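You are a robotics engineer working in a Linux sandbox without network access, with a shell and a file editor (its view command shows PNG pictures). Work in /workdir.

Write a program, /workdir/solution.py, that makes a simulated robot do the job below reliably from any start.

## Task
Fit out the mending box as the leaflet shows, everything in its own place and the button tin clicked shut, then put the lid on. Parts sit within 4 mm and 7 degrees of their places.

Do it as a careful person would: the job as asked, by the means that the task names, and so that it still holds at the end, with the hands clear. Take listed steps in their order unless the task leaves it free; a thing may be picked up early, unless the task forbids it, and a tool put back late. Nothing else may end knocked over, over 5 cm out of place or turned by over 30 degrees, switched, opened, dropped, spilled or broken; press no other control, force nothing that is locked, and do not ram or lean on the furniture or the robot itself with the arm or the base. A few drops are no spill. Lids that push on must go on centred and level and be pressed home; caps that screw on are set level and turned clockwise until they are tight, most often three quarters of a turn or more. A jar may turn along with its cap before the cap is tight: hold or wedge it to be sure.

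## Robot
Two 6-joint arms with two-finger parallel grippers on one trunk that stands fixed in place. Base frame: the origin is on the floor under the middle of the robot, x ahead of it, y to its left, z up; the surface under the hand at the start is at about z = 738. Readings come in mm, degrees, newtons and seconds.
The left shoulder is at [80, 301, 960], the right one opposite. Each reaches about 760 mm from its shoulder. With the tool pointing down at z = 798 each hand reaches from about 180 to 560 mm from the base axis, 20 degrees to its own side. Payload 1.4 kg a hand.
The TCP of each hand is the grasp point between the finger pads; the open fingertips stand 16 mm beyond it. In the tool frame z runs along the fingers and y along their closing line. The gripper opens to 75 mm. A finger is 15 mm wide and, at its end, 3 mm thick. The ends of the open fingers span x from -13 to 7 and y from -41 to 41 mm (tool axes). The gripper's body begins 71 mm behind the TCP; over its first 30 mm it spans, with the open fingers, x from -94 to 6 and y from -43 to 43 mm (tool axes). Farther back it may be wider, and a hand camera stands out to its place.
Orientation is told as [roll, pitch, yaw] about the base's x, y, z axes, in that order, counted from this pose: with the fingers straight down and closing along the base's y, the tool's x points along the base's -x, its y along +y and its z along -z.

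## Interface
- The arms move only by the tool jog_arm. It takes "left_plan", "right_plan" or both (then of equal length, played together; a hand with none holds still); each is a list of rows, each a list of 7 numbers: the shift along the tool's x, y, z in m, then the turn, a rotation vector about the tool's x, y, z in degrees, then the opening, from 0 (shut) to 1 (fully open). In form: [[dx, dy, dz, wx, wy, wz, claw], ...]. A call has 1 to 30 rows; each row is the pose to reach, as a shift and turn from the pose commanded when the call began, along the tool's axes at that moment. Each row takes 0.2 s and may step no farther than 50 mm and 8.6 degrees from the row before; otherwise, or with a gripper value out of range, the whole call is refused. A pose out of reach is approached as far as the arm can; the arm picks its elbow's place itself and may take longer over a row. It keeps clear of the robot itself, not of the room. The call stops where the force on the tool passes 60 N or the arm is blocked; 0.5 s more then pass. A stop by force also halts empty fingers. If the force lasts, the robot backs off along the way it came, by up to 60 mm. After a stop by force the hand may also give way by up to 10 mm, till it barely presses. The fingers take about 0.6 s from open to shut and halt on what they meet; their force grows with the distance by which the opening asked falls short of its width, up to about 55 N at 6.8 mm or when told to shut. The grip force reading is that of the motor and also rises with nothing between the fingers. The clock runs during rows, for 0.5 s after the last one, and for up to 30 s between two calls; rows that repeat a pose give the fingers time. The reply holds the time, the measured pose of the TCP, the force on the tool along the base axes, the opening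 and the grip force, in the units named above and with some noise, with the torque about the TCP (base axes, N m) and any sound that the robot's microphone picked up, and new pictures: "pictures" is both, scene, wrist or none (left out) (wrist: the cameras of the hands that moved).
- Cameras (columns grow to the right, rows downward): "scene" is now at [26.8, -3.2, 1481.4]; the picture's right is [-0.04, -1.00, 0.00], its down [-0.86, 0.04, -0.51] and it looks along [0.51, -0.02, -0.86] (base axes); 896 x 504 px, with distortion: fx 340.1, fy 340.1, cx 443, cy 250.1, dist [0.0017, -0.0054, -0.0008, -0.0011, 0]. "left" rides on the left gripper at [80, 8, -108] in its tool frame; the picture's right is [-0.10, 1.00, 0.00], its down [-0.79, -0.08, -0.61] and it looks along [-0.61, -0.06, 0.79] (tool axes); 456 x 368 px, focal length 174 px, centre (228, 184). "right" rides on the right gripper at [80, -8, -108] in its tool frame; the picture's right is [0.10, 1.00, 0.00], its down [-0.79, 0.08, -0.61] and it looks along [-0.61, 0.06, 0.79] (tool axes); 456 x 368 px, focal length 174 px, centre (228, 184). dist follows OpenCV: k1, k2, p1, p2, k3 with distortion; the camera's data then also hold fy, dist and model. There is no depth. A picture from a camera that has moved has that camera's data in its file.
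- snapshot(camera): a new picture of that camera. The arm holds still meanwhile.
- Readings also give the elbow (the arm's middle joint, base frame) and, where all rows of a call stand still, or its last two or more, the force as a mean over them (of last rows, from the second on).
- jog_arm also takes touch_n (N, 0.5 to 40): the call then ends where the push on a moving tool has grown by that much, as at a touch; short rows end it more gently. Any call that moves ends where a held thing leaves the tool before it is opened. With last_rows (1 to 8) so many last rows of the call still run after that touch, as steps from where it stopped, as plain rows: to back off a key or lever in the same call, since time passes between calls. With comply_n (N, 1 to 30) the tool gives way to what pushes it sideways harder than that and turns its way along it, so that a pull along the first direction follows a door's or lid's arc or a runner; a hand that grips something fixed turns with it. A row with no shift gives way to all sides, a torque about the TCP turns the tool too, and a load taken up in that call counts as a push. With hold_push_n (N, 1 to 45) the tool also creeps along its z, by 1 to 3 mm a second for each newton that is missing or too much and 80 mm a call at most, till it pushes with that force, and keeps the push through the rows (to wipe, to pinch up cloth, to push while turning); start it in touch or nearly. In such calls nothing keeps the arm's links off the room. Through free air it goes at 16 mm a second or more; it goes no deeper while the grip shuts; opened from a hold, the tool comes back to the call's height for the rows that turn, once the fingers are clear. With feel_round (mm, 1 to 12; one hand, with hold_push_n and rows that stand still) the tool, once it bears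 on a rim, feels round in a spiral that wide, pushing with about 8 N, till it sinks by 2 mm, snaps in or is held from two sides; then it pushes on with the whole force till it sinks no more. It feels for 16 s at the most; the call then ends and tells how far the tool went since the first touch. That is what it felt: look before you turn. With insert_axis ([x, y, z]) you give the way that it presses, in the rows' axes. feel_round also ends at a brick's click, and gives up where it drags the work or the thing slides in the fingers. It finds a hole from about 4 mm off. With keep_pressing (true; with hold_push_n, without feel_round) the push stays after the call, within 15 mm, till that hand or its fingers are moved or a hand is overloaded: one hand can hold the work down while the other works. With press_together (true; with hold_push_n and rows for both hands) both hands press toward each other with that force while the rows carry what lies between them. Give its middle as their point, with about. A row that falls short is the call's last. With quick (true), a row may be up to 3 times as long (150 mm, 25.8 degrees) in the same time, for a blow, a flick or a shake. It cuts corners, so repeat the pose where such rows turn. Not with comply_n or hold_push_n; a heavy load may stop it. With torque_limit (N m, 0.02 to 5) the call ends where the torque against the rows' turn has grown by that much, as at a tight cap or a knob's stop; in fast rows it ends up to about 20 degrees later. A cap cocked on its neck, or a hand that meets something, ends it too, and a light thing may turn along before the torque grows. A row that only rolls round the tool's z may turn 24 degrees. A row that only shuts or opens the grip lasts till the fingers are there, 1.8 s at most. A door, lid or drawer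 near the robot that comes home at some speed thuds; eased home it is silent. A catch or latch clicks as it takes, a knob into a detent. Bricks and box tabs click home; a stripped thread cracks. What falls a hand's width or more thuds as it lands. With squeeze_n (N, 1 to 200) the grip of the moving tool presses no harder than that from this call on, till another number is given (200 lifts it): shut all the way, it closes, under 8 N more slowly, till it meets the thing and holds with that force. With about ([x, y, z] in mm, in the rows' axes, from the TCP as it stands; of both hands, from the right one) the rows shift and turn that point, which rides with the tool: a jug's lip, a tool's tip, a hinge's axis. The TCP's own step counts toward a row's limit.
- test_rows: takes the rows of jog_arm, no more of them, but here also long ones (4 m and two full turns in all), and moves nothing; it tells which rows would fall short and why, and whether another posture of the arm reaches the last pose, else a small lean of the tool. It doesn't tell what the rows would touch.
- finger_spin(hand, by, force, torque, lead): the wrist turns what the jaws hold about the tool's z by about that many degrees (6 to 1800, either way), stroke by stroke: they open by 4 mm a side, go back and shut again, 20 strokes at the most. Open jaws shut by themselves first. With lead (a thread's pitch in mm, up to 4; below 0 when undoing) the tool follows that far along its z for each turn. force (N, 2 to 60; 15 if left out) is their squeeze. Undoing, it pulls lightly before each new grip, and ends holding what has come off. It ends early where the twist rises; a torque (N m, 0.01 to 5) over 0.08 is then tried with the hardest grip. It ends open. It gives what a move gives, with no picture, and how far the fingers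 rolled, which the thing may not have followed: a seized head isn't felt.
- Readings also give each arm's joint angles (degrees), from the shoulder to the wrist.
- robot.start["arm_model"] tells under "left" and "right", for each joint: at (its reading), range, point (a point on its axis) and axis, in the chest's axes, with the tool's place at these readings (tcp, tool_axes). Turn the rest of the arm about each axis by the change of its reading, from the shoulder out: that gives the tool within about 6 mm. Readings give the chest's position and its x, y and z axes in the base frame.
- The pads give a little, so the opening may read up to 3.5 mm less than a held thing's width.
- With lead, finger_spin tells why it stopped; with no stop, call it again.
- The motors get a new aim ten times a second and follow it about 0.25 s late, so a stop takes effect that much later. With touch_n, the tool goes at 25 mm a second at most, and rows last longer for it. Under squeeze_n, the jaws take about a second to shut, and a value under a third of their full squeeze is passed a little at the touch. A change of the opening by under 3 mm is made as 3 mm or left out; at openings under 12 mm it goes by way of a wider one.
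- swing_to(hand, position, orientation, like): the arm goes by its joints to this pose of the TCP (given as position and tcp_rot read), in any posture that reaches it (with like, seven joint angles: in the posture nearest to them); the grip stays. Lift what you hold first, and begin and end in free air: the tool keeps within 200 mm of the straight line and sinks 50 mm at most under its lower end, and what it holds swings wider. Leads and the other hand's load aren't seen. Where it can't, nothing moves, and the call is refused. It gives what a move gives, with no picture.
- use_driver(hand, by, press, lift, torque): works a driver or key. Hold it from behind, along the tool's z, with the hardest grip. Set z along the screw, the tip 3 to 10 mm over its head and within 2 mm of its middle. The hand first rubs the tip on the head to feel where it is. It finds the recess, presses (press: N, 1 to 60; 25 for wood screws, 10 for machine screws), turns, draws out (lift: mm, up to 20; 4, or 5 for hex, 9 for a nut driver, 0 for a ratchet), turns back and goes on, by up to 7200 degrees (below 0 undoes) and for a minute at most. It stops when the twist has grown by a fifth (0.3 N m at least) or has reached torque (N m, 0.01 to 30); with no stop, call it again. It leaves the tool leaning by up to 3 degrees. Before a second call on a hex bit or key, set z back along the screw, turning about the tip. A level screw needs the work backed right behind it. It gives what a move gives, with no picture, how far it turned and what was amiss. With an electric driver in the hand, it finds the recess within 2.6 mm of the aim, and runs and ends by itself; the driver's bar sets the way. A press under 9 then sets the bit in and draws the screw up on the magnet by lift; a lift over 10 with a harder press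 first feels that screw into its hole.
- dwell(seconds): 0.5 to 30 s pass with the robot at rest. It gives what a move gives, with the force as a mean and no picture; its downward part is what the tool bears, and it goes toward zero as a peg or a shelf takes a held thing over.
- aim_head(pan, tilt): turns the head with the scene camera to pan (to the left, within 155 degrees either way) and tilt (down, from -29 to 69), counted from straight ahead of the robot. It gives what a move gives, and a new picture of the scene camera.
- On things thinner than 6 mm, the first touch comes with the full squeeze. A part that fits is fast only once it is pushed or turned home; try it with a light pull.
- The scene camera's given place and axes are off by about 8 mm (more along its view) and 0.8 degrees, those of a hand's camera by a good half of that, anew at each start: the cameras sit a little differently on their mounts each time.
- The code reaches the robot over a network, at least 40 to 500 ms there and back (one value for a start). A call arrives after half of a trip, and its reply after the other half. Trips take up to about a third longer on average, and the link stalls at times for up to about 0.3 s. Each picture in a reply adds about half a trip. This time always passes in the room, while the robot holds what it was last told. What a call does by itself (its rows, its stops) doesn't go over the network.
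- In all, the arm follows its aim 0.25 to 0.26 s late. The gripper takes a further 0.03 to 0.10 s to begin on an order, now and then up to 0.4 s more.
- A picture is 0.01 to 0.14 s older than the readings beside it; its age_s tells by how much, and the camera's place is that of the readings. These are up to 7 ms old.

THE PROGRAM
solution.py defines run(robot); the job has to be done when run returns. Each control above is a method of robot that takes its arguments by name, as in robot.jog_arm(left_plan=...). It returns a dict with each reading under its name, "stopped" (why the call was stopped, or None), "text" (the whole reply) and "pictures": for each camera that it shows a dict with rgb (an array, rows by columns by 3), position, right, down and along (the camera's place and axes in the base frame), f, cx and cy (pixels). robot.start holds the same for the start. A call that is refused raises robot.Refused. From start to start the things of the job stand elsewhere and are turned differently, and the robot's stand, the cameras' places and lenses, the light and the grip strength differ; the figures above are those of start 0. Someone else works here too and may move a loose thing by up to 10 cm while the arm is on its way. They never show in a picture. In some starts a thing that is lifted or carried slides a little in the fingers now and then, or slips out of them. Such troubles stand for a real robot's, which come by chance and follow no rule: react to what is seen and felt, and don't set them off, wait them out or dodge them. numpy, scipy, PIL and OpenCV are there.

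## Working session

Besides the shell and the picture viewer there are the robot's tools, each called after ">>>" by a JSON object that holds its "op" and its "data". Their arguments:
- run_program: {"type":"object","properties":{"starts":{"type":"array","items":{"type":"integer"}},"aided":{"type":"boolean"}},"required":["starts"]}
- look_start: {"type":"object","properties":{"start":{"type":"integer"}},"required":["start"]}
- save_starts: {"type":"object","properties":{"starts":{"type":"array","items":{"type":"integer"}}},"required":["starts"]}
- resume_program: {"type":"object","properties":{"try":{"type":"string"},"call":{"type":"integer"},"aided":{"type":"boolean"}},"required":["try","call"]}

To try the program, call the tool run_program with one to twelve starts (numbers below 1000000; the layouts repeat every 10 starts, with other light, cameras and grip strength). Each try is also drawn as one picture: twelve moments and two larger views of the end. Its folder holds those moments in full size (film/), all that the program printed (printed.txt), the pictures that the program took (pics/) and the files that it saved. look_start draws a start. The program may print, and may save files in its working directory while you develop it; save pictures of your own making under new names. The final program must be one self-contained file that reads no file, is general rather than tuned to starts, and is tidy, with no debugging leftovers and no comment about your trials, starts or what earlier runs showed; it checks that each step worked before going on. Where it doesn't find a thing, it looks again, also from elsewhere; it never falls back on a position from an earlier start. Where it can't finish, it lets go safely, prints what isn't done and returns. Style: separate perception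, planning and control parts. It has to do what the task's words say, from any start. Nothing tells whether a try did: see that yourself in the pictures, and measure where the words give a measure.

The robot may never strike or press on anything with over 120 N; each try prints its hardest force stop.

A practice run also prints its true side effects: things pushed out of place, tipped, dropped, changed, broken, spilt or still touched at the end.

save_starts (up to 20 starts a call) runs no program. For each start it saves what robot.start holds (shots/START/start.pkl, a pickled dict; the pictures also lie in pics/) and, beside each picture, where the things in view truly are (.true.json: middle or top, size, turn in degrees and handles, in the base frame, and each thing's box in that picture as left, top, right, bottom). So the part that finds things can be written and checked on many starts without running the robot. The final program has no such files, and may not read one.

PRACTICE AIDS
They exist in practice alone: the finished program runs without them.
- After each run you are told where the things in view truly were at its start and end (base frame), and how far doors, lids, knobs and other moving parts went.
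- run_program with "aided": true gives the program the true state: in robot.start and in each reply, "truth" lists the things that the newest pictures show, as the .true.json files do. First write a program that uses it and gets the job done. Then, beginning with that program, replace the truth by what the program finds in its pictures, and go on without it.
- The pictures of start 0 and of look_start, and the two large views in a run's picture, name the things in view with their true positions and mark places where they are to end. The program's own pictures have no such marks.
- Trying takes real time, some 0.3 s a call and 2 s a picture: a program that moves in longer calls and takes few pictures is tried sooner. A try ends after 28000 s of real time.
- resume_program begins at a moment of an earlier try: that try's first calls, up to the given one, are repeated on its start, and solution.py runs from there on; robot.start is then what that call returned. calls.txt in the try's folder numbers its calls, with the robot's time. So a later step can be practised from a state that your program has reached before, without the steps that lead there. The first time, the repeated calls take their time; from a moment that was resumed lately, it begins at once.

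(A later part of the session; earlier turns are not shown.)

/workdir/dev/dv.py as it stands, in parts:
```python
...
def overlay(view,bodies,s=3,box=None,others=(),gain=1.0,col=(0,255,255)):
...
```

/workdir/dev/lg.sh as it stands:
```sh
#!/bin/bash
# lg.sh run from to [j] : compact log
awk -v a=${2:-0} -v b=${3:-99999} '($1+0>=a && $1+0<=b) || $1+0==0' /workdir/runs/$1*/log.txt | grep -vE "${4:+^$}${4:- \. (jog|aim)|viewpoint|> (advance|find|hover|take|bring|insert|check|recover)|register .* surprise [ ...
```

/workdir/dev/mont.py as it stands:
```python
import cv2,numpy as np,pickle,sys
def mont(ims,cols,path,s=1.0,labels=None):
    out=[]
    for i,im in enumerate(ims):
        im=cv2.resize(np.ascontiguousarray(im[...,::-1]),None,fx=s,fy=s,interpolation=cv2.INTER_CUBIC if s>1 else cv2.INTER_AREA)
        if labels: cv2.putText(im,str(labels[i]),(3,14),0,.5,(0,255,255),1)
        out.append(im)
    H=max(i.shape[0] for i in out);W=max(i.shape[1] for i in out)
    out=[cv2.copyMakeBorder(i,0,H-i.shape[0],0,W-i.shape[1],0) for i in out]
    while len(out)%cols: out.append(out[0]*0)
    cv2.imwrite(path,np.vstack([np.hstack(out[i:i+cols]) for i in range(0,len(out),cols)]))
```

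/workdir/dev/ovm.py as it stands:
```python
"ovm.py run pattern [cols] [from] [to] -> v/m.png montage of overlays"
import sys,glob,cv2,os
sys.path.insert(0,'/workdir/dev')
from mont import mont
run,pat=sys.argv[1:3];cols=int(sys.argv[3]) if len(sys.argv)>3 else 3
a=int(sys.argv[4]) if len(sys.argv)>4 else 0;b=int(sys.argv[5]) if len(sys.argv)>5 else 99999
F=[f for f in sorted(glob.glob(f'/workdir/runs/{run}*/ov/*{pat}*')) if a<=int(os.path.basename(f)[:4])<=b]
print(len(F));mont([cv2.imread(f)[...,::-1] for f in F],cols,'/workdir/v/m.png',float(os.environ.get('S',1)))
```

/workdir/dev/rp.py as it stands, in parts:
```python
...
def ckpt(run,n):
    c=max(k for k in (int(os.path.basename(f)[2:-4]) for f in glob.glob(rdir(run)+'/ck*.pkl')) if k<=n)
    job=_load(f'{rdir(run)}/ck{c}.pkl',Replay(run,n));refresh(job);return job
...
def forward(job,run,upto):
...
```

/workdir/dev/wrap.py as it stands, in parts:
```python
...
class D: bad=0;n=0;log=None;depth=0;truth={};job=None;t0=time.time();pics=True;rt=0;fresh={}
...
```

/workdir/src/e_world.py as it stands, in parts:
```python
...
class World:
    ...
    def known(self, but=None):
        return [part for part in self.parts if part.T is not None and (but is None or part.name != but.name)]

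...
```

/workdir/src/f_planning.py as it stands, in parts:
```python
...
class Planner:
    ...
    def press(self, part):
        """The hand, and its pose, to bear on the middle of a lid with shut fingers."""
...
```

```bash
cd /workdir; X="path|lower [01]\." W=170 dev/lg.sh 016 | head -150
```

```text
377 ATTEMPT gold thimble 1.0 real 1 cpu 1
379 review gold thimble True [480 261.3 756.5] tilt 94 cert 0.40 terr [2 1.3 -1.5]
382 review gold thimble True [480.5 263 757.3] tilt 94 cert 0.29 terr [2.5 3 -0.7]
382 review button tin True [510.2 284.7 772.3] tilt 0 cert 0.22 terr [3.2 4.7 0.3](old)
382 pick gold thimble cost 25.4 left [472 261 774] tilt 26 width 18 stations 71
384 review gold thimble True [479.7 260.9 756.9] tilt 94 cert 0.28 terr [1.7 0.9 -1.1]
388 review gold thimble True [479.4 261.9 756.8] tilt 94 cert 0.19 terr [1.4 1.9 -1.2]
391 put cost 15.6 [308 152 767] tilt 25 onward 12.8 tilt 94
394 in_hand gold thimble agr 0.58 moved(tool) [0.9 -0.2 0.5 -0 -0 -0] off seat [-134.2 33.3 56.7 68.6 -64.6 -2.3] own-only 0 [2.4 1.2 -2.5]
394 > set_down
397 lower 2.1
399 ATTEMPT gold thimble 1.25 real 58 cpu 9
401 review gold thimble True [296.5 146.3 750.2] tilt 94 cert 0.44 terr [1.5 1.3 -1.8]
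404 review gold thimble True [296.7 145.5 749.8] tilt 94 cert 0.46 terr [1.7 0.5 -2.2]
404 pick gold thimble cost 8.8 left [293 141 760] tilt 34 width 18 stations 1
407 review gold thimble True [297 145.8 749.7] tilt 94 cert 0.46 terr [2 0.8 -2.3]
410 review gold thimble True [297.1 146.6 749.9] tilt 94 cert 0.48 terr [2.1 1.6 -2.1]
413 put cost 3.1 [433 120 796] tilt 59 onward 0.0 tilt 0
418 register left agr 0.58 surprise 40.3 box [410.1 14.6 741.3 -109.2]
418 register left agr 0.59 surprise 34.1 box [410.2 15 741.3 -108.9]
418 in_hand gold thimble agr 0.72 moved(tool) [0.2 -0.1 0 0 -0 -0] off seat [-0.3 -0.7 48.1 -0.1 -0.1 -0.2]  [3.2 1.6 -1.1]
420 in_hand gold thimble agr 0.72 moved(tool) [0.5 0.2 -1.2 0 -0 -0] off seat [-0.7 0.1 27.3 -0.2 -0.1 -0]  [1.7 1.4 -0.9]
423 lower 3.9
426 check_seat gold thimble True off [-0.9 -0.7 0.7 -1.3 1 0] [442.7 120.6 792.5] tilt 2 cert -0.24 terr [2.7 1.6 -1.5]
426 ATTEMPT silver thimble 1.0 real 115 cpu 14
429 review silver thimble True [785.5 134.5 756.8] tilt 111 cert 0.14 terr [357.5 -334.5 -3.2](old)
431 review silver thimble True [737.1 145.1 750.5] tilt 94 cert 0.14 terr [309.1 -323.9 -9.5](old)
433 search_for SilThi:0
441 search_for SilThi:10!11 ButTin:23 PinCus:49
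441 search_for SilThi:13!701 ButTin:25
444 review silver thimble False None
447 search_for SilThi:0
449 search_for SilThi:26!23
451 review silver thimble True [430 474.7 759.1] tilt 0 cert 0.17 terr [2 5.7 -0.9]
454 review silver thimble True [428.6 472.5 764.7] tilt 1 cert 0.19 terr [0.6 3.5 4.7]
454 review tin lid True [396.4 453.2 754.9] tilt 0 cert 0.53
454 pick silver thimble cost 4.9 left [427 472 776] tilt 7 width 18 stations 1
456 review silver thimble True [430.9 471.5 760.9] tilt 0 cert 0.22 terr [2.9 2.5 0.9]
460 lower 3.0
461 review silver thimble True [433 473.1 760] tilt 0 cert 0.23 terr [5 4.1 0]
464 put cost 1.7 [430 84 807] tilt 7 onward 0.0 tilt 0
467 in_hand silver thimble agr 0.57 moved(tool) [1.6 0.1 -1 0.1 -5.9 -0] off seat [-2 -0.9 47.8 -2.8 -5.5 -0.1]  [2.6 0.6 -2.4]
469 in_hand silver thimble agr 0.48 moved(tool) [0.2 0.2 -1.1 -0 -0 -0] off seat [0.5 -0.7 27.2 0 -0.4 -0]  [2.1 0.3 -1]
473 lower 3.6
476 check_seat silver thimble True off [0.2 0.6 0.9 0.1 1.5 -0] [431.1 83.6 792.7] tilt 1 cert -0.35 terr [2.1 0.6 -1.3]
476 ATTEMPT pin cushion 0 real 231 cpu 30
478 review pin cushion True [544.1 414.5 774.5] tilt 0 cert 0.24 terr [3.1 3.5 -1.5]
480 review pin cushion True [541.8 414.3 778.8] tilt 1 cert 0.31 terr [0.8 3.3 2.8]
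480 review darning mushroom False [452.1 367.2 781.6] tilt 0 cert 0.43 terr [2.1 2.2 0.6](old)
480 pick pin cushion cost 3.0 left [541 414 790] tilt 9 width 52 stations 1
482 review pin cushion True [541.7 414 780.5] tilt 2 cert 0.31 terr [0.7 3 4.5]
485 review pin cushion True [541.5 413.7 780.2] tilt 2 cert 0.28 terr [0.5 2.7 4.2]
486 lower -1.2
488 put cost 2.1 [390 118 790] tilt 7 onward 0.0 tilt 0
491 in_hand pin cushion agr 0.44 moved(tool) [-2.4 -0.3 3 -0 0 0] off seat [0.8 -0 72.6 0.1 0.3 0.2]  [2.3 1.5 -2]
493 in_hand pin cushion agr 0.37 moved(tool) [0.4 -0.4 -0.7 0 0 -0] off seat [0.1 -0.1 17 -0 0 0.1]  [1.5 1.4 -1.6]
497 lower 5.1
500 check_seat pin cushion False off [-0.8 0.2 1.1 -0.7 0.2 0] [389.6 119 779.5] tilt 1 cert 0.18 terr [1.6 1 -1.5]
502 check_seat pin cushion False off [1.3 1.3 -0.4 0.4 -2.1 0] [390.7 119.5 778] tilt 2 cert 0.13 terr [2.7 1.5 -3]
506 check_seat pin cushion True off [-0.9 0.6 2.2 1.5 1.6 -0] [390.2 118.2 780.6] tilt 2 cert 0.13 terr [2.2 0.2 -0.4]
506 ATTEMPT button tin 0 real 300 cpu 40
510 review button tin True [509.7 279.6 772.1] tilt 0 cert 0.33 terr [1.7 0.6 0.1](old)
510 review darning mushroom False [452.1 367.2 781.6] tilt 0 cert 0.43 terr [2.1 2.2 0.6](old)
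510 pick button tin cost 2.0 left [508 280 791] tilt 15 width 45 stations 1
512 review button tin True [510.1 281.5 771.9] tilt 0 cert 0.32 terr [2.1 2.5 -0.1](old)
515 review button tin True [510.3 280.5 771.6] tilt 0 cert 0.31 terr [2.3 1.5 -0.4](old)
518 put cost 1.5 [360 33 794] tilt 15 onward 0.0 tilt 0
521 in_hand button tin agr 0.49 moved(tool) [0.2 0.4 -1.1 -0 -0 0] off seat [-2.1 -0.8 77.2 0 0.2 -0.4]  [-149.4 -247.4 79.8](old)
523 in_hand button tin agr 0.37 moved(tool) [0.6 -0.1 -0.3 -0 -0 0] off seat [-0.8 -1.2 16.4 -0.2 -0 -0.3]  [-148.2 -247.7 19](old)
527 lower 4.4
530 check_seat button tin True off [0.3 1 1 0 -0.7 -0] [360.6 33.5 775.6] tilt 1 cert -0.10 terr [-147.4 -245.5 3.6](old)
530 ATTEMPT tin lid 0 real 351 cpu 47
533 review tin lid True [394.7 453.1 755.8] tilt 0 cert 0.43
533 pick tin lid cost 4.5 left [395 453 768] tilt 0 width 50 stations 1
535 review tin lid True [394.4 452.9 755.6] tilt 0 cert 0.54
538 review tin lid True [393.1 449.3 759.8] tilt 1 cert 0.45
539 lower -0.3
541 put cost 2.1 [362 34 805] tilt 0 onward 0.0 tilt 0
544 in_hand tin lid agr 0.57 moved(tool) [-1 1.1 2.6 0 -0 -0] off seat [1.6 1 39.6 0 -0.2 0.2]  [362 33.7 832.6] tilt 0 cert 0.45
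546 in_hand tin lid agr 0.56 moved(tool) [0.1 0.5 -0.7 0 -0 -0] off seat [-0.1 2 19.6 0.1 -0.1 0.1]  [360.3 34.7 812.6] tilt 0 cert 0.45
550 lower 8.0
551 lower 5.5
553 > press_home
556 lower 19.4
560 lower 12.9
565 lower 12.1
570 check_seat tin lid True off [-1.2 -1.2 2.4 -3.2 -0.5 -0] [359.4 32.1 795.4] tilt 3 cert -0.16
570 ATTEMPT darning mushroom 0 real 586 cpu 53
572 review darning mushroom True [452.6 368.8 780.9] tilt 0 cert 0.32 terr [2.6 3.8 -0.1](old)
572 review tape measure False [362.9 345.8 773.1] tilt 90 cert 0.58 terr [0.9 1.8 -0.9](old)
572 pick darning mushroom cost 1.6 left [452 369 799] tilt 8 width 42 stations 1
574 review darning mushroom True [451.5 368.3 782.4] tilt 0 cert 0.45 terr [1.5 3.3 1.4](old)
576 lower -5.1
577 review darning mushroom True [451.7 367.6 781.4] tilt 0 cert 0.36 terr [1.7 2.6 0.4](old)
578 lower -4.7
580 put cost 1.8 [365 -64 798] tilt 8 onward 0.0 tilt 0
586 in_hand NONE
588 in_hand darning mushroom agr 0.38 moved(tool) [2.7 -3.6 -1.4 -1.4 1.9 0.2] off seat [3.1 3 29.3 -1 -2.7 -0.2]  [-78.2 -428.3 32.1](old)
590 in_hand darning mushroom agr 0.50 moved(tool) [0.8 0.6 -0.4 -1 0.5 0.2] off seat [3.3 -2.4 26.3 -1.1 -1.4 -0.1]  [-77.4 -433.7 29.2](old)
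594 lower 22.9
597 in_hand darning mushroom agr 0.43 moved(tool) [0.2 0.2 -1.3 -0 0 0] off seat [1.3 -1.2 26.2 -0 -0.1 -0.1]  [-78.8 -433.1 29.1](old)
600 lower 22.8
603 in_hand darning mushroom agr 0.39 moved(tool) [0.4 0.4 -2.2 -0 0 0] off seat [2.1 2.1 26.2 0.5 -0.1 -0.1]  [-78.3 -430.3 29.1](old)
605 in_hand darning mushroom agr 0.45 moved(tool) [-16 0 2.2 -0.3 -18.4 0] off seat [-13.8 -6.2 27 -8 16.5 1.1]  [-85.1 -433.9 28.3](old)
607 in_hand darning mushroom agr 0.51 moved(tool) [0.1 -0.1 0.3 0 -0 0] off seat [-3.2 -2.3 25.4 -0.2 0.5 -0]  [-82.8 -434.3 28.3](old)
610 lower 22.1
614 in_hand darning mushroom agr 0.60 moved(tool) [0.3 0.1 -0.7 0 -0 0] off seat [1.7 1.1 26.2 0.1 -0.2 0.1]  [-79.1 -431.6 29.1](old)
617 lower 22.9
620 in_hand darning mushroom agr 0.59 moved(tool) [0.1 0 -0 0 -0 0] off seat [-0.3 -1.3 27.2 -0.2 -0 0.3]  [-80.7 -434.1 30.2](old)
624 lower 22.6
627 in_hand darning mushroom agr 0.60 moved(tool) [-0.6 -0.3 2.1 -0 0 -0] off seat [-1.3 0.2 23.2 0.1 -0.1 -0.1]  [-81.9 -432.7 26.1](old)
629 in_hand darning mushroom agr 0.51 moved(tool) [-0.1 -0.3 0.4 -0 0 -0] off seat [-1.2 0.1 24.9 0.1 -0.1 -0.2]  [-81.8 -432.8 27.9](old)
633 lower 20.0
636 in_hand darning mushroom agr 0.56 moved(tool) [0.4 0.5 0.8 -0 -0 -0] off seat [-0.6 -2.1 25.5 -0.3 -0.1 -0.1]  [-81 -434.8 28.4](old)
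640 lower 19.1
643 in_hand darning mushroom agr 0.49 moved(tool) [0.8 -0.2 -0.5 -0 0 -0] off seat [0.4 1.3 25.5 0.2 -0.1 -0.3]  [-80.2 -431.8 28.4](old)
646 lower 19.6
647 MISHAP insert it does not go into its holder
648 put cost 0.3 [500 257 792] tilt 9 onward 0.0 tilt 0
655 in_hand darning mushroom agr 0.53 moved(tool) [-4.6 0.1 -3.6 0.4 -3.5 0.1] off seat [129.9 325.1 77.5 3.5 -0.6 -3.2] own-only 0 [49.1 -109.8 80.4](old)
655 > set_down
659 lower 5.1
661 ATTEMPT tape measure 0 real 767 cpu 76
663 review tape measure True [364.2 347.1 773.4] tilt 90 cert 0.72 terr [2.2 3.1 -0.6](old)
665 review tape measure True [364.9 347.9 772.9] tilt 90 cert 0.57 terr [2.9 3.9 -1.1](old)
665 pick tape measure cost 1.8 left [365 348 787] tilt 7 width 18 stations 1
668 review tape measure True [364 347.8 773.8] tilt 89 cert 0.58 terr [2 3.8 -0.2](old)
671 review tape measure True [364 346.4 773.7] tilt 90 cert 0.45 terr [2 2.4 -0.3](old)
672 lower -0.2
674 put cost 1.7 [325 -51 791] tilt 7 onward 0.0 tilt 90
678 in_hand tape measure agr 0.70 moved(tool) [-0.5 -1.2 1 -0 -0 0] off seat [-1.6 -2 77.7 -0.2 0 -0.5]  [-38.9 -398.1 80.7](old)
680 in_hand tape measure agr 0.64 moved(tool) [0.3 -0.2 -0.8 0 -0 0] off seat [-1.2 -1.2 19.4 -0.3 -0.2 -0.2]  [-38.4 -397 22.4](old)
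684 lower 2.9
687 check_seat tape measure True off [0.7 0 -0.9 0.8 -1.8 1] [325.4 -51.9 776.1] tilt 91 cert 0.26 terr [-36.6 -395.9 2.1](old)
687 ATTEMPT darning mushroom 1.0 real 827 cpu 79
692 review darning mushroom True [505.5 227.5 766] tilt 75 cert 0.39 terr [55.5 -137.5 -15](old)
694 review darning mushroom True [505.6 227.1 764.7] tilt 75 cert 0.45 terr [55.6 -137.9 -16.3](old)
694 pick darning mushroom cost 8.4 left [514 214 781] tilt 7 width 42 stations 64
697 review darning mushroom True [505.9 227.4 765.5] tilt 74 cert 0.44 terr [55.9 -137.6 -15.5](old)
700 register left agr 0.50 surprise 38.0 box [409.5 14.6 741.3 -109.1]
700 review darning mushroom True [505.9 227.5 765.2] tilt 75 cert 0.39 terr [55.9 -137.5 -15.8](old)
701 lower -0.2
703 put cost 5.4 [359 -65 803] tilt 68 onward 0.0 tilt 0
707 in_hand darning mushroom agr 0.54 moved(tool) [0 -0.4 0.1 -0 0 0] off seat [-0.4 -0.2 76 0.6 0.2 -0.3]  [-81.3 -433.2 78.9](old)
709 register left agr 0.59 surprise 69.4 box [409.5 14.9 741.3 -109.1]
709 in_hand darning mushroom agr 0.54 moved(tool) [-1 -0.3 1.1 -0 0 0] off seat [3.8 -3.8 28.1 0.1 -0.1 0.1]  [-79.6 -433.2 31](old)
712 lower 23.6
715 in_hand darning mushroom agr 0.57 moved(tool) [2.4 0 -7.5 -0.1 8.4 0.2] off seat [-5.8 4.6 24.6 2.9 7.8 0.3]  [-84.9 -427.2 27.2](old)
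717 register left agr 0.11 surprise inf box [406.8 17.4 741.3 -109.1]
717 register left agr 0.10 surprise inf box [406.8 17.4 741.3 -109.1]
```

```bash
cd /workdir && X="path|register" W=230 dev/lg.sh 016 549 569 j | grep -v viewp; X="path|lower [01]\." W=130 dev/lg.sh 016 718 | grep -v register | cut -c1-130 | tail -42 | head -34; S=0.55 python dev/ovm.py 016 "" 3 570 660
```

```text
549  jog l 2 {'touch_n': 4} [354.1, 27.7, 813.3] F [-1.0, 1.0, 0.0] w 51.9 stopped in row 2 (left hand): touch
550  jog l 2 {'touch_n': 4} [353.7, 27.9, 812.8] F [-1.3, 0.2, 0.8] w 51.9 stopped in row 2 (left hand): touch
550 lower 8.0
551  jog l 3 {'touch_n': 10} [353.2, 28.0, 806.4] F [0.5, 0.3, 8.4] w 52.1 
551 lower 5.5
552  jog l 1 {'squeeze_n': 200} [353.1, 27.9, 808.0] F [-0.4, 0.1, -0.2] w 60.1 
553  jog l 8 [353.1, 28.6, 861.0] F [0.4, -0.5, 0.0] w 60.1 
553 > press_home
554  jog l 21 [352.2, 40.8, 826.5] F [-1.1, -0.3, 0.6] w 0.0 
555  jog l 5 {'touch_n': 4} [355.4, 35.0, 823.4] F [-0.3, -1.1, -0.6] w 0.0 stopped in row 4 (left hand): touch
556  jog l 5 {'touch_n': 4} [358.4, 32.5, 823.1] F [-0.1, -1.3, -0.6] w 0.0 stopped in row 3 (left hand): touch
556 lower 19.4
557  jog l 12 {'hold_push_n': 15, 'insert_axis': [0.76, 0.01, 0.65]} [374.0, 19.6, 813.0] F [2.2, -6.0, 11.4] w 0.0 
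558  jog l 12 {'hold_push_n': 1, 'insert_axis': [0.76, 0.01, 0.65]} [371.1, 21.2, 816.9] F [1.9, -4.1, 3.0] w 0.0 
559  jog l 1 [372.1, 18.7, 813.7] F [2.0, -2.3, 6.9] w 0.0 
560  jog l 3 {'touch_n': 4} [374.3, 16.9, 816.8] F [0.2, -0.1, 0.1] w 0.0 stopped in row 2 (left hand): touch
560 lower 12.9
561  jog l 12 {'hold_push_n': 30, 'insert_axis': [0.76, 0.01, 0.65]} [383.4, 17.8, 810.5] F [-6.9, -1.7, 29.2] w 0.0 
562  jog l 12 {'hold_push_n': 1, 'insert_axis': [0.76, 0.01, 0.65]} [374.5, 18.3, 817.0] F [-0.1, 0.0, 2.0] w 0.0 
563  jog l 1 [374.5, 18.3, 817.0] F [0.1, -0.3, 0.3] w 0.0 
564  jog l 3 {'touch_n': 4} [377.1, 16.7, 816.1] F [0.7, -0.5, 0.0] w 0.0 stopped in row 2 (left hand): touch
565  jog l 3 {'touch_n': 4} [377.0, 16.3, 816.0] F [-0.9, -0.2, 2.3] w 0.0 stopped in row 2 (left hand): touch
565 lower 12.1
566  jog l 12 {'hold_push_n': 45, 'insert_axis': [0.76, 0.01, 0.65]} [389.6, 19.2, 802.9] F [-11.0, 0.0, 44.1] w 0.0 
567  jog l 12 {'hold_push_n': 1, 'insert_axis': [0.76, 0.01, 0.65]} [375.9, 16.9, 815.7] F [-1.0, 1.0, 4.2] w 0.0 
568  jog l 1 [376.3, 17.4, 816.0] F [0.9, -0.3, 3.4] w 0.0 
569  jog l 4 [369.4, 23.3, 858.7] F [0.2, -0.2, -0.1] w 0.0 
Traceback (most recent call last):
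 File "solution.py", line 2357, in run
 try: _run(Rec(robot))
 ~~~~^^^^^^^^^^^^
 File "solution.py", line 2251, in run
 job.fit_out()
 ~~~~~~~~~~~^^
 File "solution.py", line 2235, in fit_out
 self.attempt(part)
 ~~~~~~~~~~~~^^^^^^
 File "solution.py", line 2312, in g
 try: r=f(s,*a,**k)
 ~^^^^^^^^^^
 File "solution.py", line 2207, in attempt
 self.advance(part)
 ~~~~~~~~~~~~^^^^^^
 File "solution.py", line 2312, in g
 try: r=f(s,*a,**k)
 ~^^^^^^^^^^
 File "solution.py", line 2168, in advance
 if part is self.world.parts[-1] and not self.inspect():
 ~~~~~~~~~~~~^^
 File "solution.py", line 2312, in g
 try: r=f(s,*a,**k)
 ~^^^^^^^^^^
 File "solution.py", line 2231, in inspect
 return all([self.check(part, views) for part in self.world.parts[:-1]])
 ~~~~~~~~~~^^^^^^^^^^^^^
 File "solution.py", line 2312, in g
 try: r=f(s,*a,**k)
 ~^^^^^^^^^^
 File "solution.py", line 2164, in check
 return self.world.check_seat(part, views)
 ~~~~~~~~~~~~~~~~~~~~~^^^^^^^^^^^^^
 File "solution.py", line 2312, in g
 try: r=f(s,*a,**k)
 ~^^^^^^^^^^
 File "solution.py", line 1417, in check_seat
 bodies = [self.rated(self.fitted(part, T, views, spreads), views) for T, spreads in ((seat, SEATED), (part.T, LOOSE))]
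 ~~~~~~~~~~~^^^^^^^^^^^^^^^^^^^^^^^^^
 File "solution.py", line 1291, in fitted
 centre, cameras = body.centre, [view.T for view in views]
 ^^^^^^^^^^^
 File "solution.py", line 218, in centre
 return self.outward(self.middle)
 ~~~~~~~~~~~~^^^^^^^^^^^^^
 File "solution.py", line 229, in outward
 return carry(self.T, np.asarray(points, float) * self.scale)
 File "solution.py", line 54, in carry
 return np.asarray(points, float) @ T[:3, :3].T + T[:3, 3]
 ~^^^^^^^^
TypeError: 'NoneType' object is not subscriptable
 try: r=f(s,*a,**k)
 ~^^^^^^^^^^
 File "solution.py", line 2207, in attempt
 self.advance(part)
 ~~~~~~~~~~~~^^^^^^
 File "solution.py", line 2312, in g
 try: r=f(s,*a,**k)
 ~^^^^^^^^^^
 File "solution.py", line 2168, in advance
 if part is self.world.parts[-1] and not self.inspect():
 ~~~~~~~~~~~~^^
 File "solution.py", line 2312, in g
 try: r=f(s,*a,**k)
 ~^^^^^^^^^^
 File "solution.py", line 2231, in inspect
 return all([self.check(part, views) for part in self.world.parts[:-1]])
 ~~~~~~~~~~^^^^^^^^^^^^^
 File "solution.py", line 2312, in g
 try: r=f(s,*a,**k)
 ~^^^^^^^^^^
 File "solution.py", line 2164, in check
 return self.world.check_seat(part, views)
 ~~~~~~~~~~~~~~~~~~~~~^^^^^^^^^^^^^
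 File "solution.py", line 2312, in g
 try: r=f(s,*a,**k)
 ~^^^^^^^^^^
 File "solution.py", line 1417, in check_seat
 bodies = [self.rated(self.fitted(part, T, views, spreads), views) for T, spreads in ((seat, SEATED), (part.T, LOOSE))]
 ~~~~~~~~~~~^^^^^^^^^^^^^^^^^^^^^^^^^
 File "solution.py", line 1291, in fitted
 centre, cameras = body.centre, [view.T for view in views]
 ^^^^^^^^^^^
 File "solution.py", line 218, in centre
 return self.outward(self.middle)
19
```

View /workdir/v/m.png

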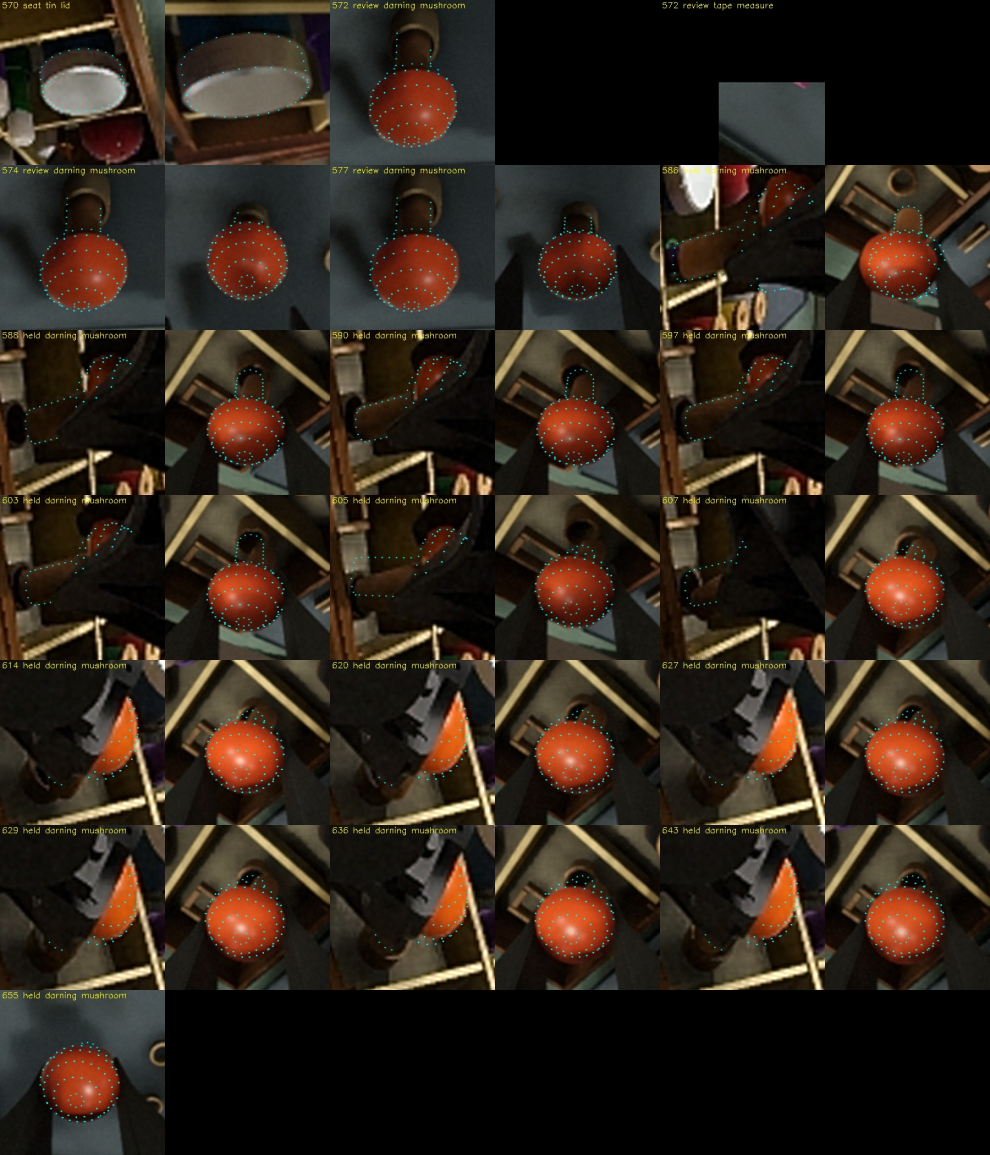

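```bash
cd /workdir && sed -i 's/ || \$1+0==0//' dev/lg.sh; awk '$1+0>=703 && $1+0<=735' runs/016_start3/log.txt | grep -E "register|lower" | sed -E 's/ +/ /g' | cut -c1-100;  X="path|lower|in_hand|register" W=110 dev/lg.sh 016 736 | head -50
```

```text
 707 1662s register left agr 0.68 surprise 26.7 box [ 409.5 14.9 741.3 -109.1] scale 1.014 [0.1s]
 709 1667s register left agr 0.59 surprise 69.4 box [ 409.5 14.9 741.3 -109.1] scale 1.014 [0.1s]
 709 1667s register left agr 0.49 surprise 18.2 box [ 407.1 18.2 741.3 -109.1] scale 1.014 [0.2s]
 712 1673s lower 23.6 [0.0s]
 715 1676s register left agr 0.41 surprise 2.7 box [ 406.8 17.4 741.3 -109.1] scale 1.014 [0.1s]
 717 1679s register left agr 0.11 surprise inf box [ 406.8 17.4 741.3 -109.1] scale 1.014 [0.0s]
 717 1679s register left agr 0.10 surprise inf box [ 406.8 17.4 741.3 -109.1] scale 1.014 [0.1s]
 720 1685s lower 14.4 [0.0s]
 722 1687s lower 17.5 [0.0s]
 725 1690s register left agr 0.12 surprise inf box [ 406.8 17.4 741.3 -109.1] scale 1.014 [0.0s]
 725 1690s register left agr 0.22 surprise inf box [ 406.8 17.4 741.3 -109.1] scale 1.014 [0.1s]
 728 1696s lower 12.9 [0.0s]
 729 1697s lower 17.1 [0.0s]
 733 1705s register right agr 0.58 surprise 8.3 box [ 409.1 15.1 741.3 -109.2] scale 1.014 [0.1s]
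 733 1705s register left agr 0.15 surprise inf box [ 409.1 15.1 741.3 -109.2] scale 1.014 [0.0s]
 733 1705s register left agr 0.22 surprise inf box [ 409.1 15.1 741.3 -109.2] scale 1.014 [0.1s]
774 MISHAP insert it does not go into its holder
775 put cost 0.3 [501 238 778] tilt 1 onward 0.0 tilt 75
780 > set_down
786 ATTEMPT darning mushroom 2.0 real 1040 cpu 97
788 review darning mushroom True [500 252.3 765.7] tilt 75 cert 0.42 terr [50 -112.7 -15.3](old)
790 review darning mushroom True [500.8 251.2 764.2] tilt 75 cert 0.44 terr [50.8 -113.8 -16.8](old)
790 pick darning mushroom cost 8.2 left [500 236 776] tilt 7 width 42 stations 55
792 review darning mushroom True [500.4 251.9 765.1] tilt 75 cert 0.46 terr [50.4 -113.1 -15.9](old)
795 review darning mushroom True [500.1 252.2 764.9] tilt 75 cert 0.41 terr [50.1 -112.8 -16.1](old)
798 put cost 5.7 [363 -66 802] tilt 68 onward 0.0 tilt 0
813 check_seat darning mushroom True off [-1.5 1.6 0.3 1.9 2.6 0] [368.5 -67.1 784.2] tilt 3 cert 0.10 terr [-
813 ATTEMPT box lid 0 real 1106 cpu 107
813 > inspect
819 check_seat long divider True off [2.2 0.8 -0.7 -0.3 -2.1 0.1] [429.9 8.8 772.1] tilt 2 cert 0.34 terr [2.9
819 check_seat short divider 1 True off [0.1 0.4 -0.4 0.7 0.3 0.2] [424.5 57.9 772.4] tilt 1 cert 0.33 terr [1
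819 check_seat short divider 2 True off [-1.4 0.4 0.5 -0.2 0.4 0.1] [393.1 -28 773.3] tilt 0 cert 0.35 terr [0
819 check_seat white reel True off [-0.1 -0.1 0.3 0.4 0.1 -0] [497 102.9 778.2] tilt 0 cert -0.07 terr [2 0.9 
819 check_seat yellow reel True off [-1 -0.8 0.3 -0.2 0.5 -0] [482.3 62.3 778.2] tilt 1 cert 0.13 terr [1.3 0.
819 check_seat red reel True off [-0.2 -0.2 0.9 -0 0.3 -0] [467 16.9 778.7] tilt 0 cert 0.05 terr [1 0.9 -0.3]
819 check_seat green reel True off [-0.5 -0 0.7 -0.2 0.6 -0] [452.8 -23.1 778.5] tilt 1 cert 0.10 terr [1.8 -0
819 check_seat blue reel True off [-0 0.3 0.9 0.1 0.4 0] [437.2 -68.9 778.7] tilt 0 cert 0.18 terr [1.2 1.1 -0
819 check_seat black reel True off [0 0.9 1.2 0.9 0.1 -0] [423.1 -108.8 779] tilt 1 cert -0.24 terr [2.1 1.2 -
819 check_seat green needle case True off [-0.1 0.3 0.5 0.8 0 0] [413 34.6 783.9] tilt 1 cert -0.01 terr [2 0.
819 check_seat purple needle case True off [-1.9 0.1 1 -0.1 1.4 -0] [398.6 -3.4 784.4] tilt 1 cert 0.02 terr [
819 check_seat gold thimble True off [-1.1 0.3 2.2 3 0 0] [442 120.5 794] tilt 3 cert -0.12 terr [2 1.5 0]
819 check_seat silver thimble True off [1.2 0.7 -0.4 -2.7 -0.2 -0] [430.9 83.7 791.4] tilt 3 cert -0.10 terr [
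819 check_seat button tin False None
824 check_seat button tin False None
828 check_seat button tin False None
830 END ['button tin', 'box lid'] real 1141 cpu 113
```

```bash
cd /workdir && cat > /tmp/a.py <<'E'
exec(open('/workdir/dev/rp.py').read())
D.log=open('/dev/null','w')
job=ckpt('016',687);w=job.world;ims=[]
for n in (707,709,715,717):
    V=forward(job,'016',n)
    for v in V[n]: ims.append(overlay(v,[w.box],1,None,w.known()+v.hands,1.4));print(n,v.camera,v.agreement,v.surprise)
mont(ims,4,'/workdir/v/m.png')
p=[p for p in w.parts if p.name=='tin lid'][0]
side,T=job.planner.press(p);print(side,T)
E
python /tmp/a.py
```

```text
Traceback (most recent call last):
  File "/tmp/a.py", line 6, in <module>
    for v in V[n]: ims.append(overlay(v,[w.box],1,None,w.known()+v.hands,1.4));print(n,v.camera,v.agreement,v.surprise)
                                                                                                ^^^^^^^^^^^
AttributeError: 'View' object has no attribute 'agreement'
```

View /workdir/v/m.png

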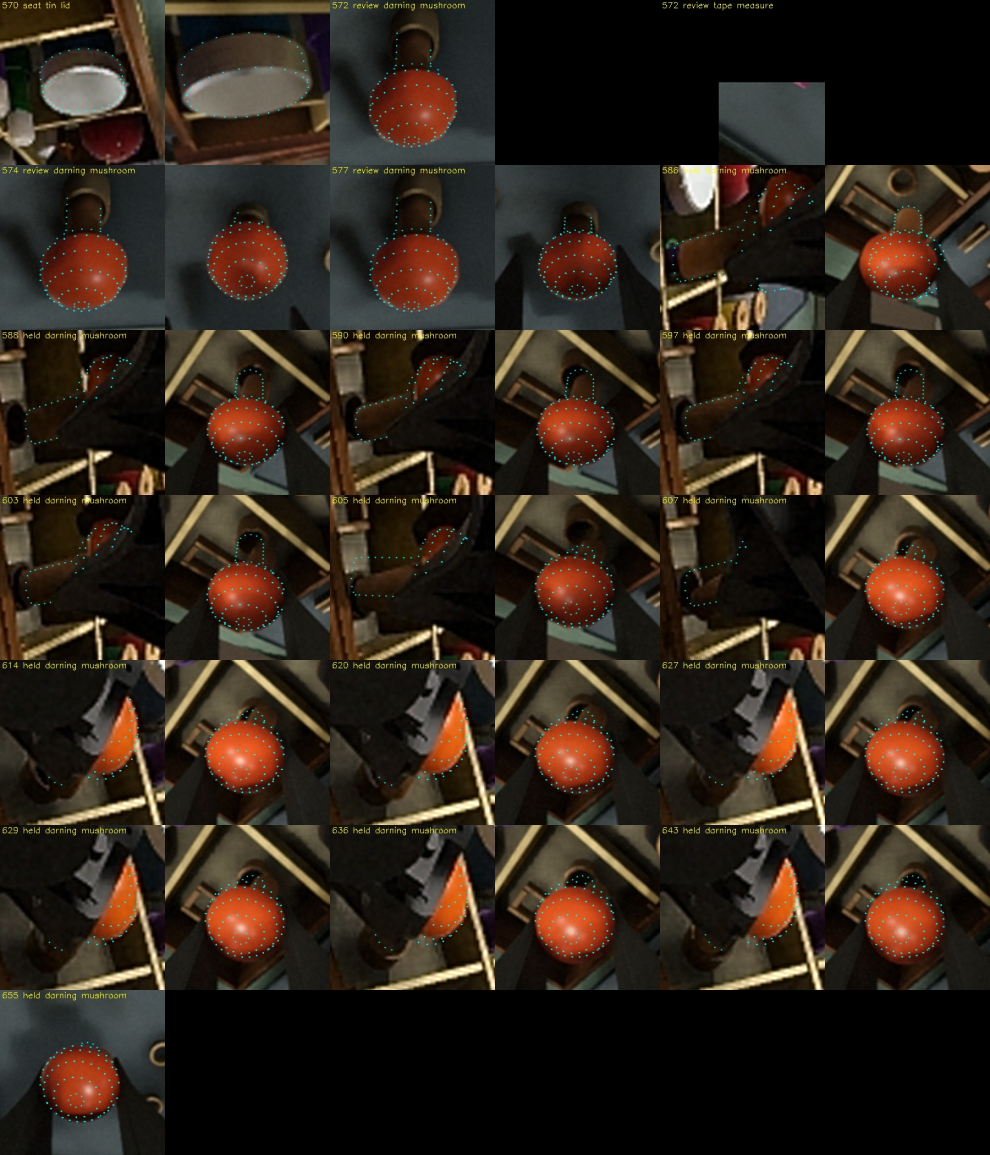

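```bash
cd /workdir && sed -i "s/v.agreement,v.surprise/getattr(v,'agreement',0),reply('016',n)['left_joint angles']/" /tmp/a.py && python /tmp/a.py; X="path|register|viewp|in_hand" W=150 dev/lg.sh 016 703 717 j; cat src/d_calibration.py
```

```text
707 right 0 [62.1, 22.1, 0.0, 126.8, -29.5, 127.5, 21.8]
707 left 0.6854838709677419 [62.1, 22.1, 0.0, 126.8, -29.5, 127.5, 21.8]
709 right 0 [62.2, 31.2, 0.0, 129.0, -41.2, 127.9, 22.0]
709 left 0.5961538461538461 [62.2, 31.2, 0.0, 129.0, -41.2, 127.9, 22.0]
715 right 0 [62.1, 31.3, 0.0, 130.3, -42.7, 128.0, 22.2]
715 left 0.4864864864864865 [62.1, 31.3, 0.0, 130.3, -42.7, 128.0, 22.2]
717 right 0 [63.8, 36.6, 0.0, 134.0, -61.8, 131.7, 16.3]
717 left 0.20408163265306123 [63.8, 36.6, 0.0, 134.0, -61.8, 131.7, 16.3]
left [[  0.1   1.    0.  358.1]
 [  1.   -0.1   0.   30.2]
 [  0.    0.   -1.  816.5]
 [  0.    0.    0.    1. ]]
703  jog l 9 [518.0, 210.3, 858.9] F [-2.5, 1.0, 0.4] w 40.8 
703 > bring
703 put cost 5.4 [359 -65 803] tilt 68 onward 0.0 tilt 0
704  jog l 24 [444.2, -40.3, 884.5] F [1.0, -0.4, -0.6] w 40.8 
705  jog l 8 [356.1, -69.9, 884.8] F [0.6, -0.5, -0.1] w 40.8 
706  jog r 12 [454.8, -191.1, 958.9] F [0.9, -0.5, 0.6] w 74.9 
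707  jog lr 1 {'pictures': 'wrist'} [454.3, -190.7, 958.6] F [-1.0, -0.6, -0.3] w 74.9 
707 > insert
708  jog l 5 [355.9, -69.8, 836.4] F [-0.7, -0.3, 1.1] w 40.8 
709  jog lr 1 {'pictures': 'wrist'} [454.3, -190.8, 958.6] F [-0.1, -0.9, -0.2] w 74.9 
710  jog l 1 [352.7, -65.4, 831.8] F [0.3, 0.4, 0.1] w 40.8 
711  jog l 6 {'touch_n': 4} [354.3, -66.4, 827.5] F [0.9, 0.0, 0.0] w 40.8 stopped in row 4 (left hand): touch
712  jog l 5 {'touch_n': 4} [355.3, -66.4, 827.4] F [0.8, -0.6, -0.4] w 40.8 stopped in row 3 (left hand): touch
712 lower 23.6
713  jog l 1 [356.2, -66.1, 832.9] F [0.1, -0.2, -1.0] w 40.8 
714  jog l 1 [354.2, -64.6, 832.1] F [-0.1, -0.3, -1.2] w 40.8 
715  jog lr 1 {'pictures': 'wrist'} [454.2, -190.9, 958.1] F [0.1, -0.4, 0.6] w 74.9 
716  jog l 2 [353.6, -66.7, 833.5] F [-0.2, 0.5, 0.4] w 40.8 
717  jog lr 1 {'pictures': 'wrist'} [454.2, -190.9, 958.1] F [0.3, -0.5, -0.3] w 74.9 


def tool_read(reply, side):
    T = pose(reply[side + "_position"])
    T[:3, :3] = Rotation.from_euler("xyz", reply[side + "_tcp_rot"], degrees=True).as_matrix() * [-1, 1, -1]
    return T


class Calibration:
    """A Kalman filter for the errors of arms and cameras, with the box as its measuring mark."""

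    ARM_SPREADS = {
        "base": (2.5, 2.5, 3.0, 0.3, 0.3, 0.01),
        "joints": (0.6, 0.4, 0.4, 2.2, 1.8, 2.2),
        "sag": (0.3, 0.15, 0.08),
        "play": (0.08, 0.05, 0.04, 0.06, 0.04, 0.08),
        "tool": (0.8, 0.5, 1.3, 0.3, 0.3, 0.3),
    }
    USUAL_SAG = np.array([0.4, 0.1, 0.22])
    LAG = np.array([0.10, 0.06, 0.02, 0.03, 0.03, 0.05])
    TRUE_POSTURE = np.array([0.0, 35.0, 70.0, 75.0, 0.0, 0.0])

    def __init__(self, start):
        spreads = {"box": (200, 200, 15, 30), "scale": (0.05,), "scene": (5, 5, 9, 0.6, 0.6, 0.6)}
        spreads.update({(side, key): spread for side in SIDES for key, spread in self.ARM_SPREADS.items()})
        ends = np.cumsum([len(spread) for spread in spreads.values()])
        self.slots = {key: np.arange(end - len(spreads[key]), end) for key, end in zip(spreads, ends)}
        self.state, self.covariance = np.zeros(ends[-1]), np.diag(np.concatenate(list(spreads.values())) ** 2)
        self.state[self.slots["scale"]] = 1.0
        self.joints = {side: joints_for(side, tool_read(start, side)) for side in SIDES}
        self.sense = {side: np.zeros(6) for side in SIDES}
        self.mounts = {side: inverse(tool_read(start, side)) @ View(start["pictures"][side]).told for side in SIDES}

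    def __getitem__(self, key):
        return self.state[self.slots[key]]

    @property
    def box_pose(self):
        return pose(self["box"][:3], UP * self["box"][3])

    @property
    def scale(self):
        return self["scale"][0]

    def joint_errors(self, side, joints):
        """By how much the joints truly stand beyond their readings."""
        levers = np.subtract(*(np.sin(np.radians(np.cumsum(q[1:4]))) for q in (joints, self.TRUE_POSTURE)))
        loads = np.cumsum((levers * [0.55, 0.35, 0.1])[::-1])[::-1] / [1.0, 0.45, 0.1]
        sag = np.r_[0, (self.USUAL_SAG + self[side, "sag"]) * loads, 0, 0]
        return self[side, "joints"] + self[side, "play"] + sag - self.LAG * self.sense[side]

    def base_error(self, side):
        """The arm's misplacement as a whole; straight ahead the joints' errors hardly shift the TCP."""
        read, true = (joint_frames(side, self.TRUE_POSTURE + error)[-1][:3, 3] for error in (0, self[side, "joints"]))
        return moved(np.eye(4), self[side, "base"][:3] + read - true, self[side, "base"][3:], read)

    def true_tool(self, side, read):
        joints = joints_for(side, read)
        bent = joint_frames(side, joints + self.joint_errors(side, joints))[-1] @ inverse(joint_frames(side, joints)[-1])
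        return self.base_error(side) @ bent @ read @ pose(*self[side, "tool"].reshape(2, 3))

    def reading_for(self, side, tool):
        """The reading at which the tool truly has this pose."""
        read = tool
        for _ in range(4):
            read = moved(read, *difference(tool, self.true_tool(side, read)).reshape(2, 3))
        return read

    def room(self, side, tools):
        """How far tool poses lie within the arm's range: in degrees of a joint, or in mm of its stretch."""
        joints = joints_for(side, inverse(self.base_error(side)) @ tools) - self[side, "joints"]
        rooms = np.minimum(joints - JOINT_LIMITS[0], JOINT_LIMITS[1] - joints)
        rooms[..., 2] = np.minimum(rooms[..., 2], 515.6 - 516.2 * np.cos(np.radians(joints[..., 2] - 13.8) / 2))
        return rooms.min(-1)

    def camera_pose(self, view):
        if view.camera == "scene":
            return view.told @ pose(*self["scene"].reshape(2, 3))
        return self.true_tool(view.camera, tool_read(view.reply, view.camera)) @ self.mounts[view.camera]

    def travelled(self, side, read):
        """Follows the arm: each joint lags against its last turn, and its other play is forgotten as it turns."""
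        turns = joints_for(side, read) - self.joints[side]
        self.joints[side] = self.joints[side] + turns
        self.sense[side] = np.clip(self.sense[side] + turns / 0.12, -1, 1)
        slots = self.slots[side, "play"]
        kept = np.exp(-np.abs(turns).max() / 25) * (0.8 + 0.2 * np.exp(-np.abs(turns) / 0.3))
        self.state[slots] *= kept
        self.covariance[slots] *= kept[:, None]
        self.covariance[:, slots] *= kept
        self.covariance[slots, slots] += (1 - kept ** 2) * np.square(self.ARM_SPREADS["play"])

    def box_may_have_moved(self, distance):
        slots = self.slots["box"]
        self.covariance[slots, slots] += np.square([distance, distance, 0, distance / 2.5])

    def fix_frame(self):
        """From now on the box's present pose and size count as true, so that things found stay where they are."""
        slots = np.r_[self.slots["box"], self.slots["scale"]]
        tied = self.covariance[slots]
        self.covariance = self.covariance - tied.T @ np.linalg.solve(tied[:, slots] * (1 + 1e-6), tied)

    def mount_camera(self, side, views):
        """Finds how a camera sits on its hand from the open fingers, which stay sharp in the mean of its views."""
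        view, given = copy.copy(views[0]), self.mounts[side]
        view.rgb = np.mean([v.rgb for v in views], 0)
        sight = view, Body("fingers", finger_solids(FULL_OPENING), np.eye(4)), [Body("palm", palm_solids(FULL_OPENING), np.eye(4))]

        def arrange(x):
            view.T = moved(given, x[:3] * 3, x[3:] * 0.3)

        search(arrange, grid(*[(3, 0.33)] * 3, *[(0, 1)] * 3), sight)
        given = view.T
        fit(arrange, 6, lambda: [sight], (6, 4, 2))
        self.mounts[side] = view.T

    def learn(self, view, box, noise, limit=np.inf):
        """Takes in a view that was fitted to the box, unless it is more surprising than the limit.

        noise is the covariance of the camera's fitted pose. Returns the surprise, which is about 6 as a rule.
        """
        seen = inverse(box.T) @ view.T

        def misfit(state):
            self.state = state
            scaled = seen.copy()
            scaled[:3, 3] *= self.scale / box.scale
            return difference(self.box_pose @ scaled, self.camera_pose(view))

        before = state = self.state.copy()
        for _ in range(2):
            base = misfit(state)
            J = np.array([misfit(state + 1e-4 * e) - base for e in np.eye(len(state))]).T / 1e-4
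            news = J @ (state - before) - base
            weight = np.linalg.inv(J @ self.covariance @ J.T + noise)
            gain = self.covariance @ J.T @ weight
            state = before + gain @ news
        self.state, surprise = before, news @ weight @ news
        if surprise < limit:
            self.state, self.covariance = state, self.covariance - gain @ J @ self.covariance
            self.covariance = (self.covariance + self.covariance.T) / 2
        return surprise
```

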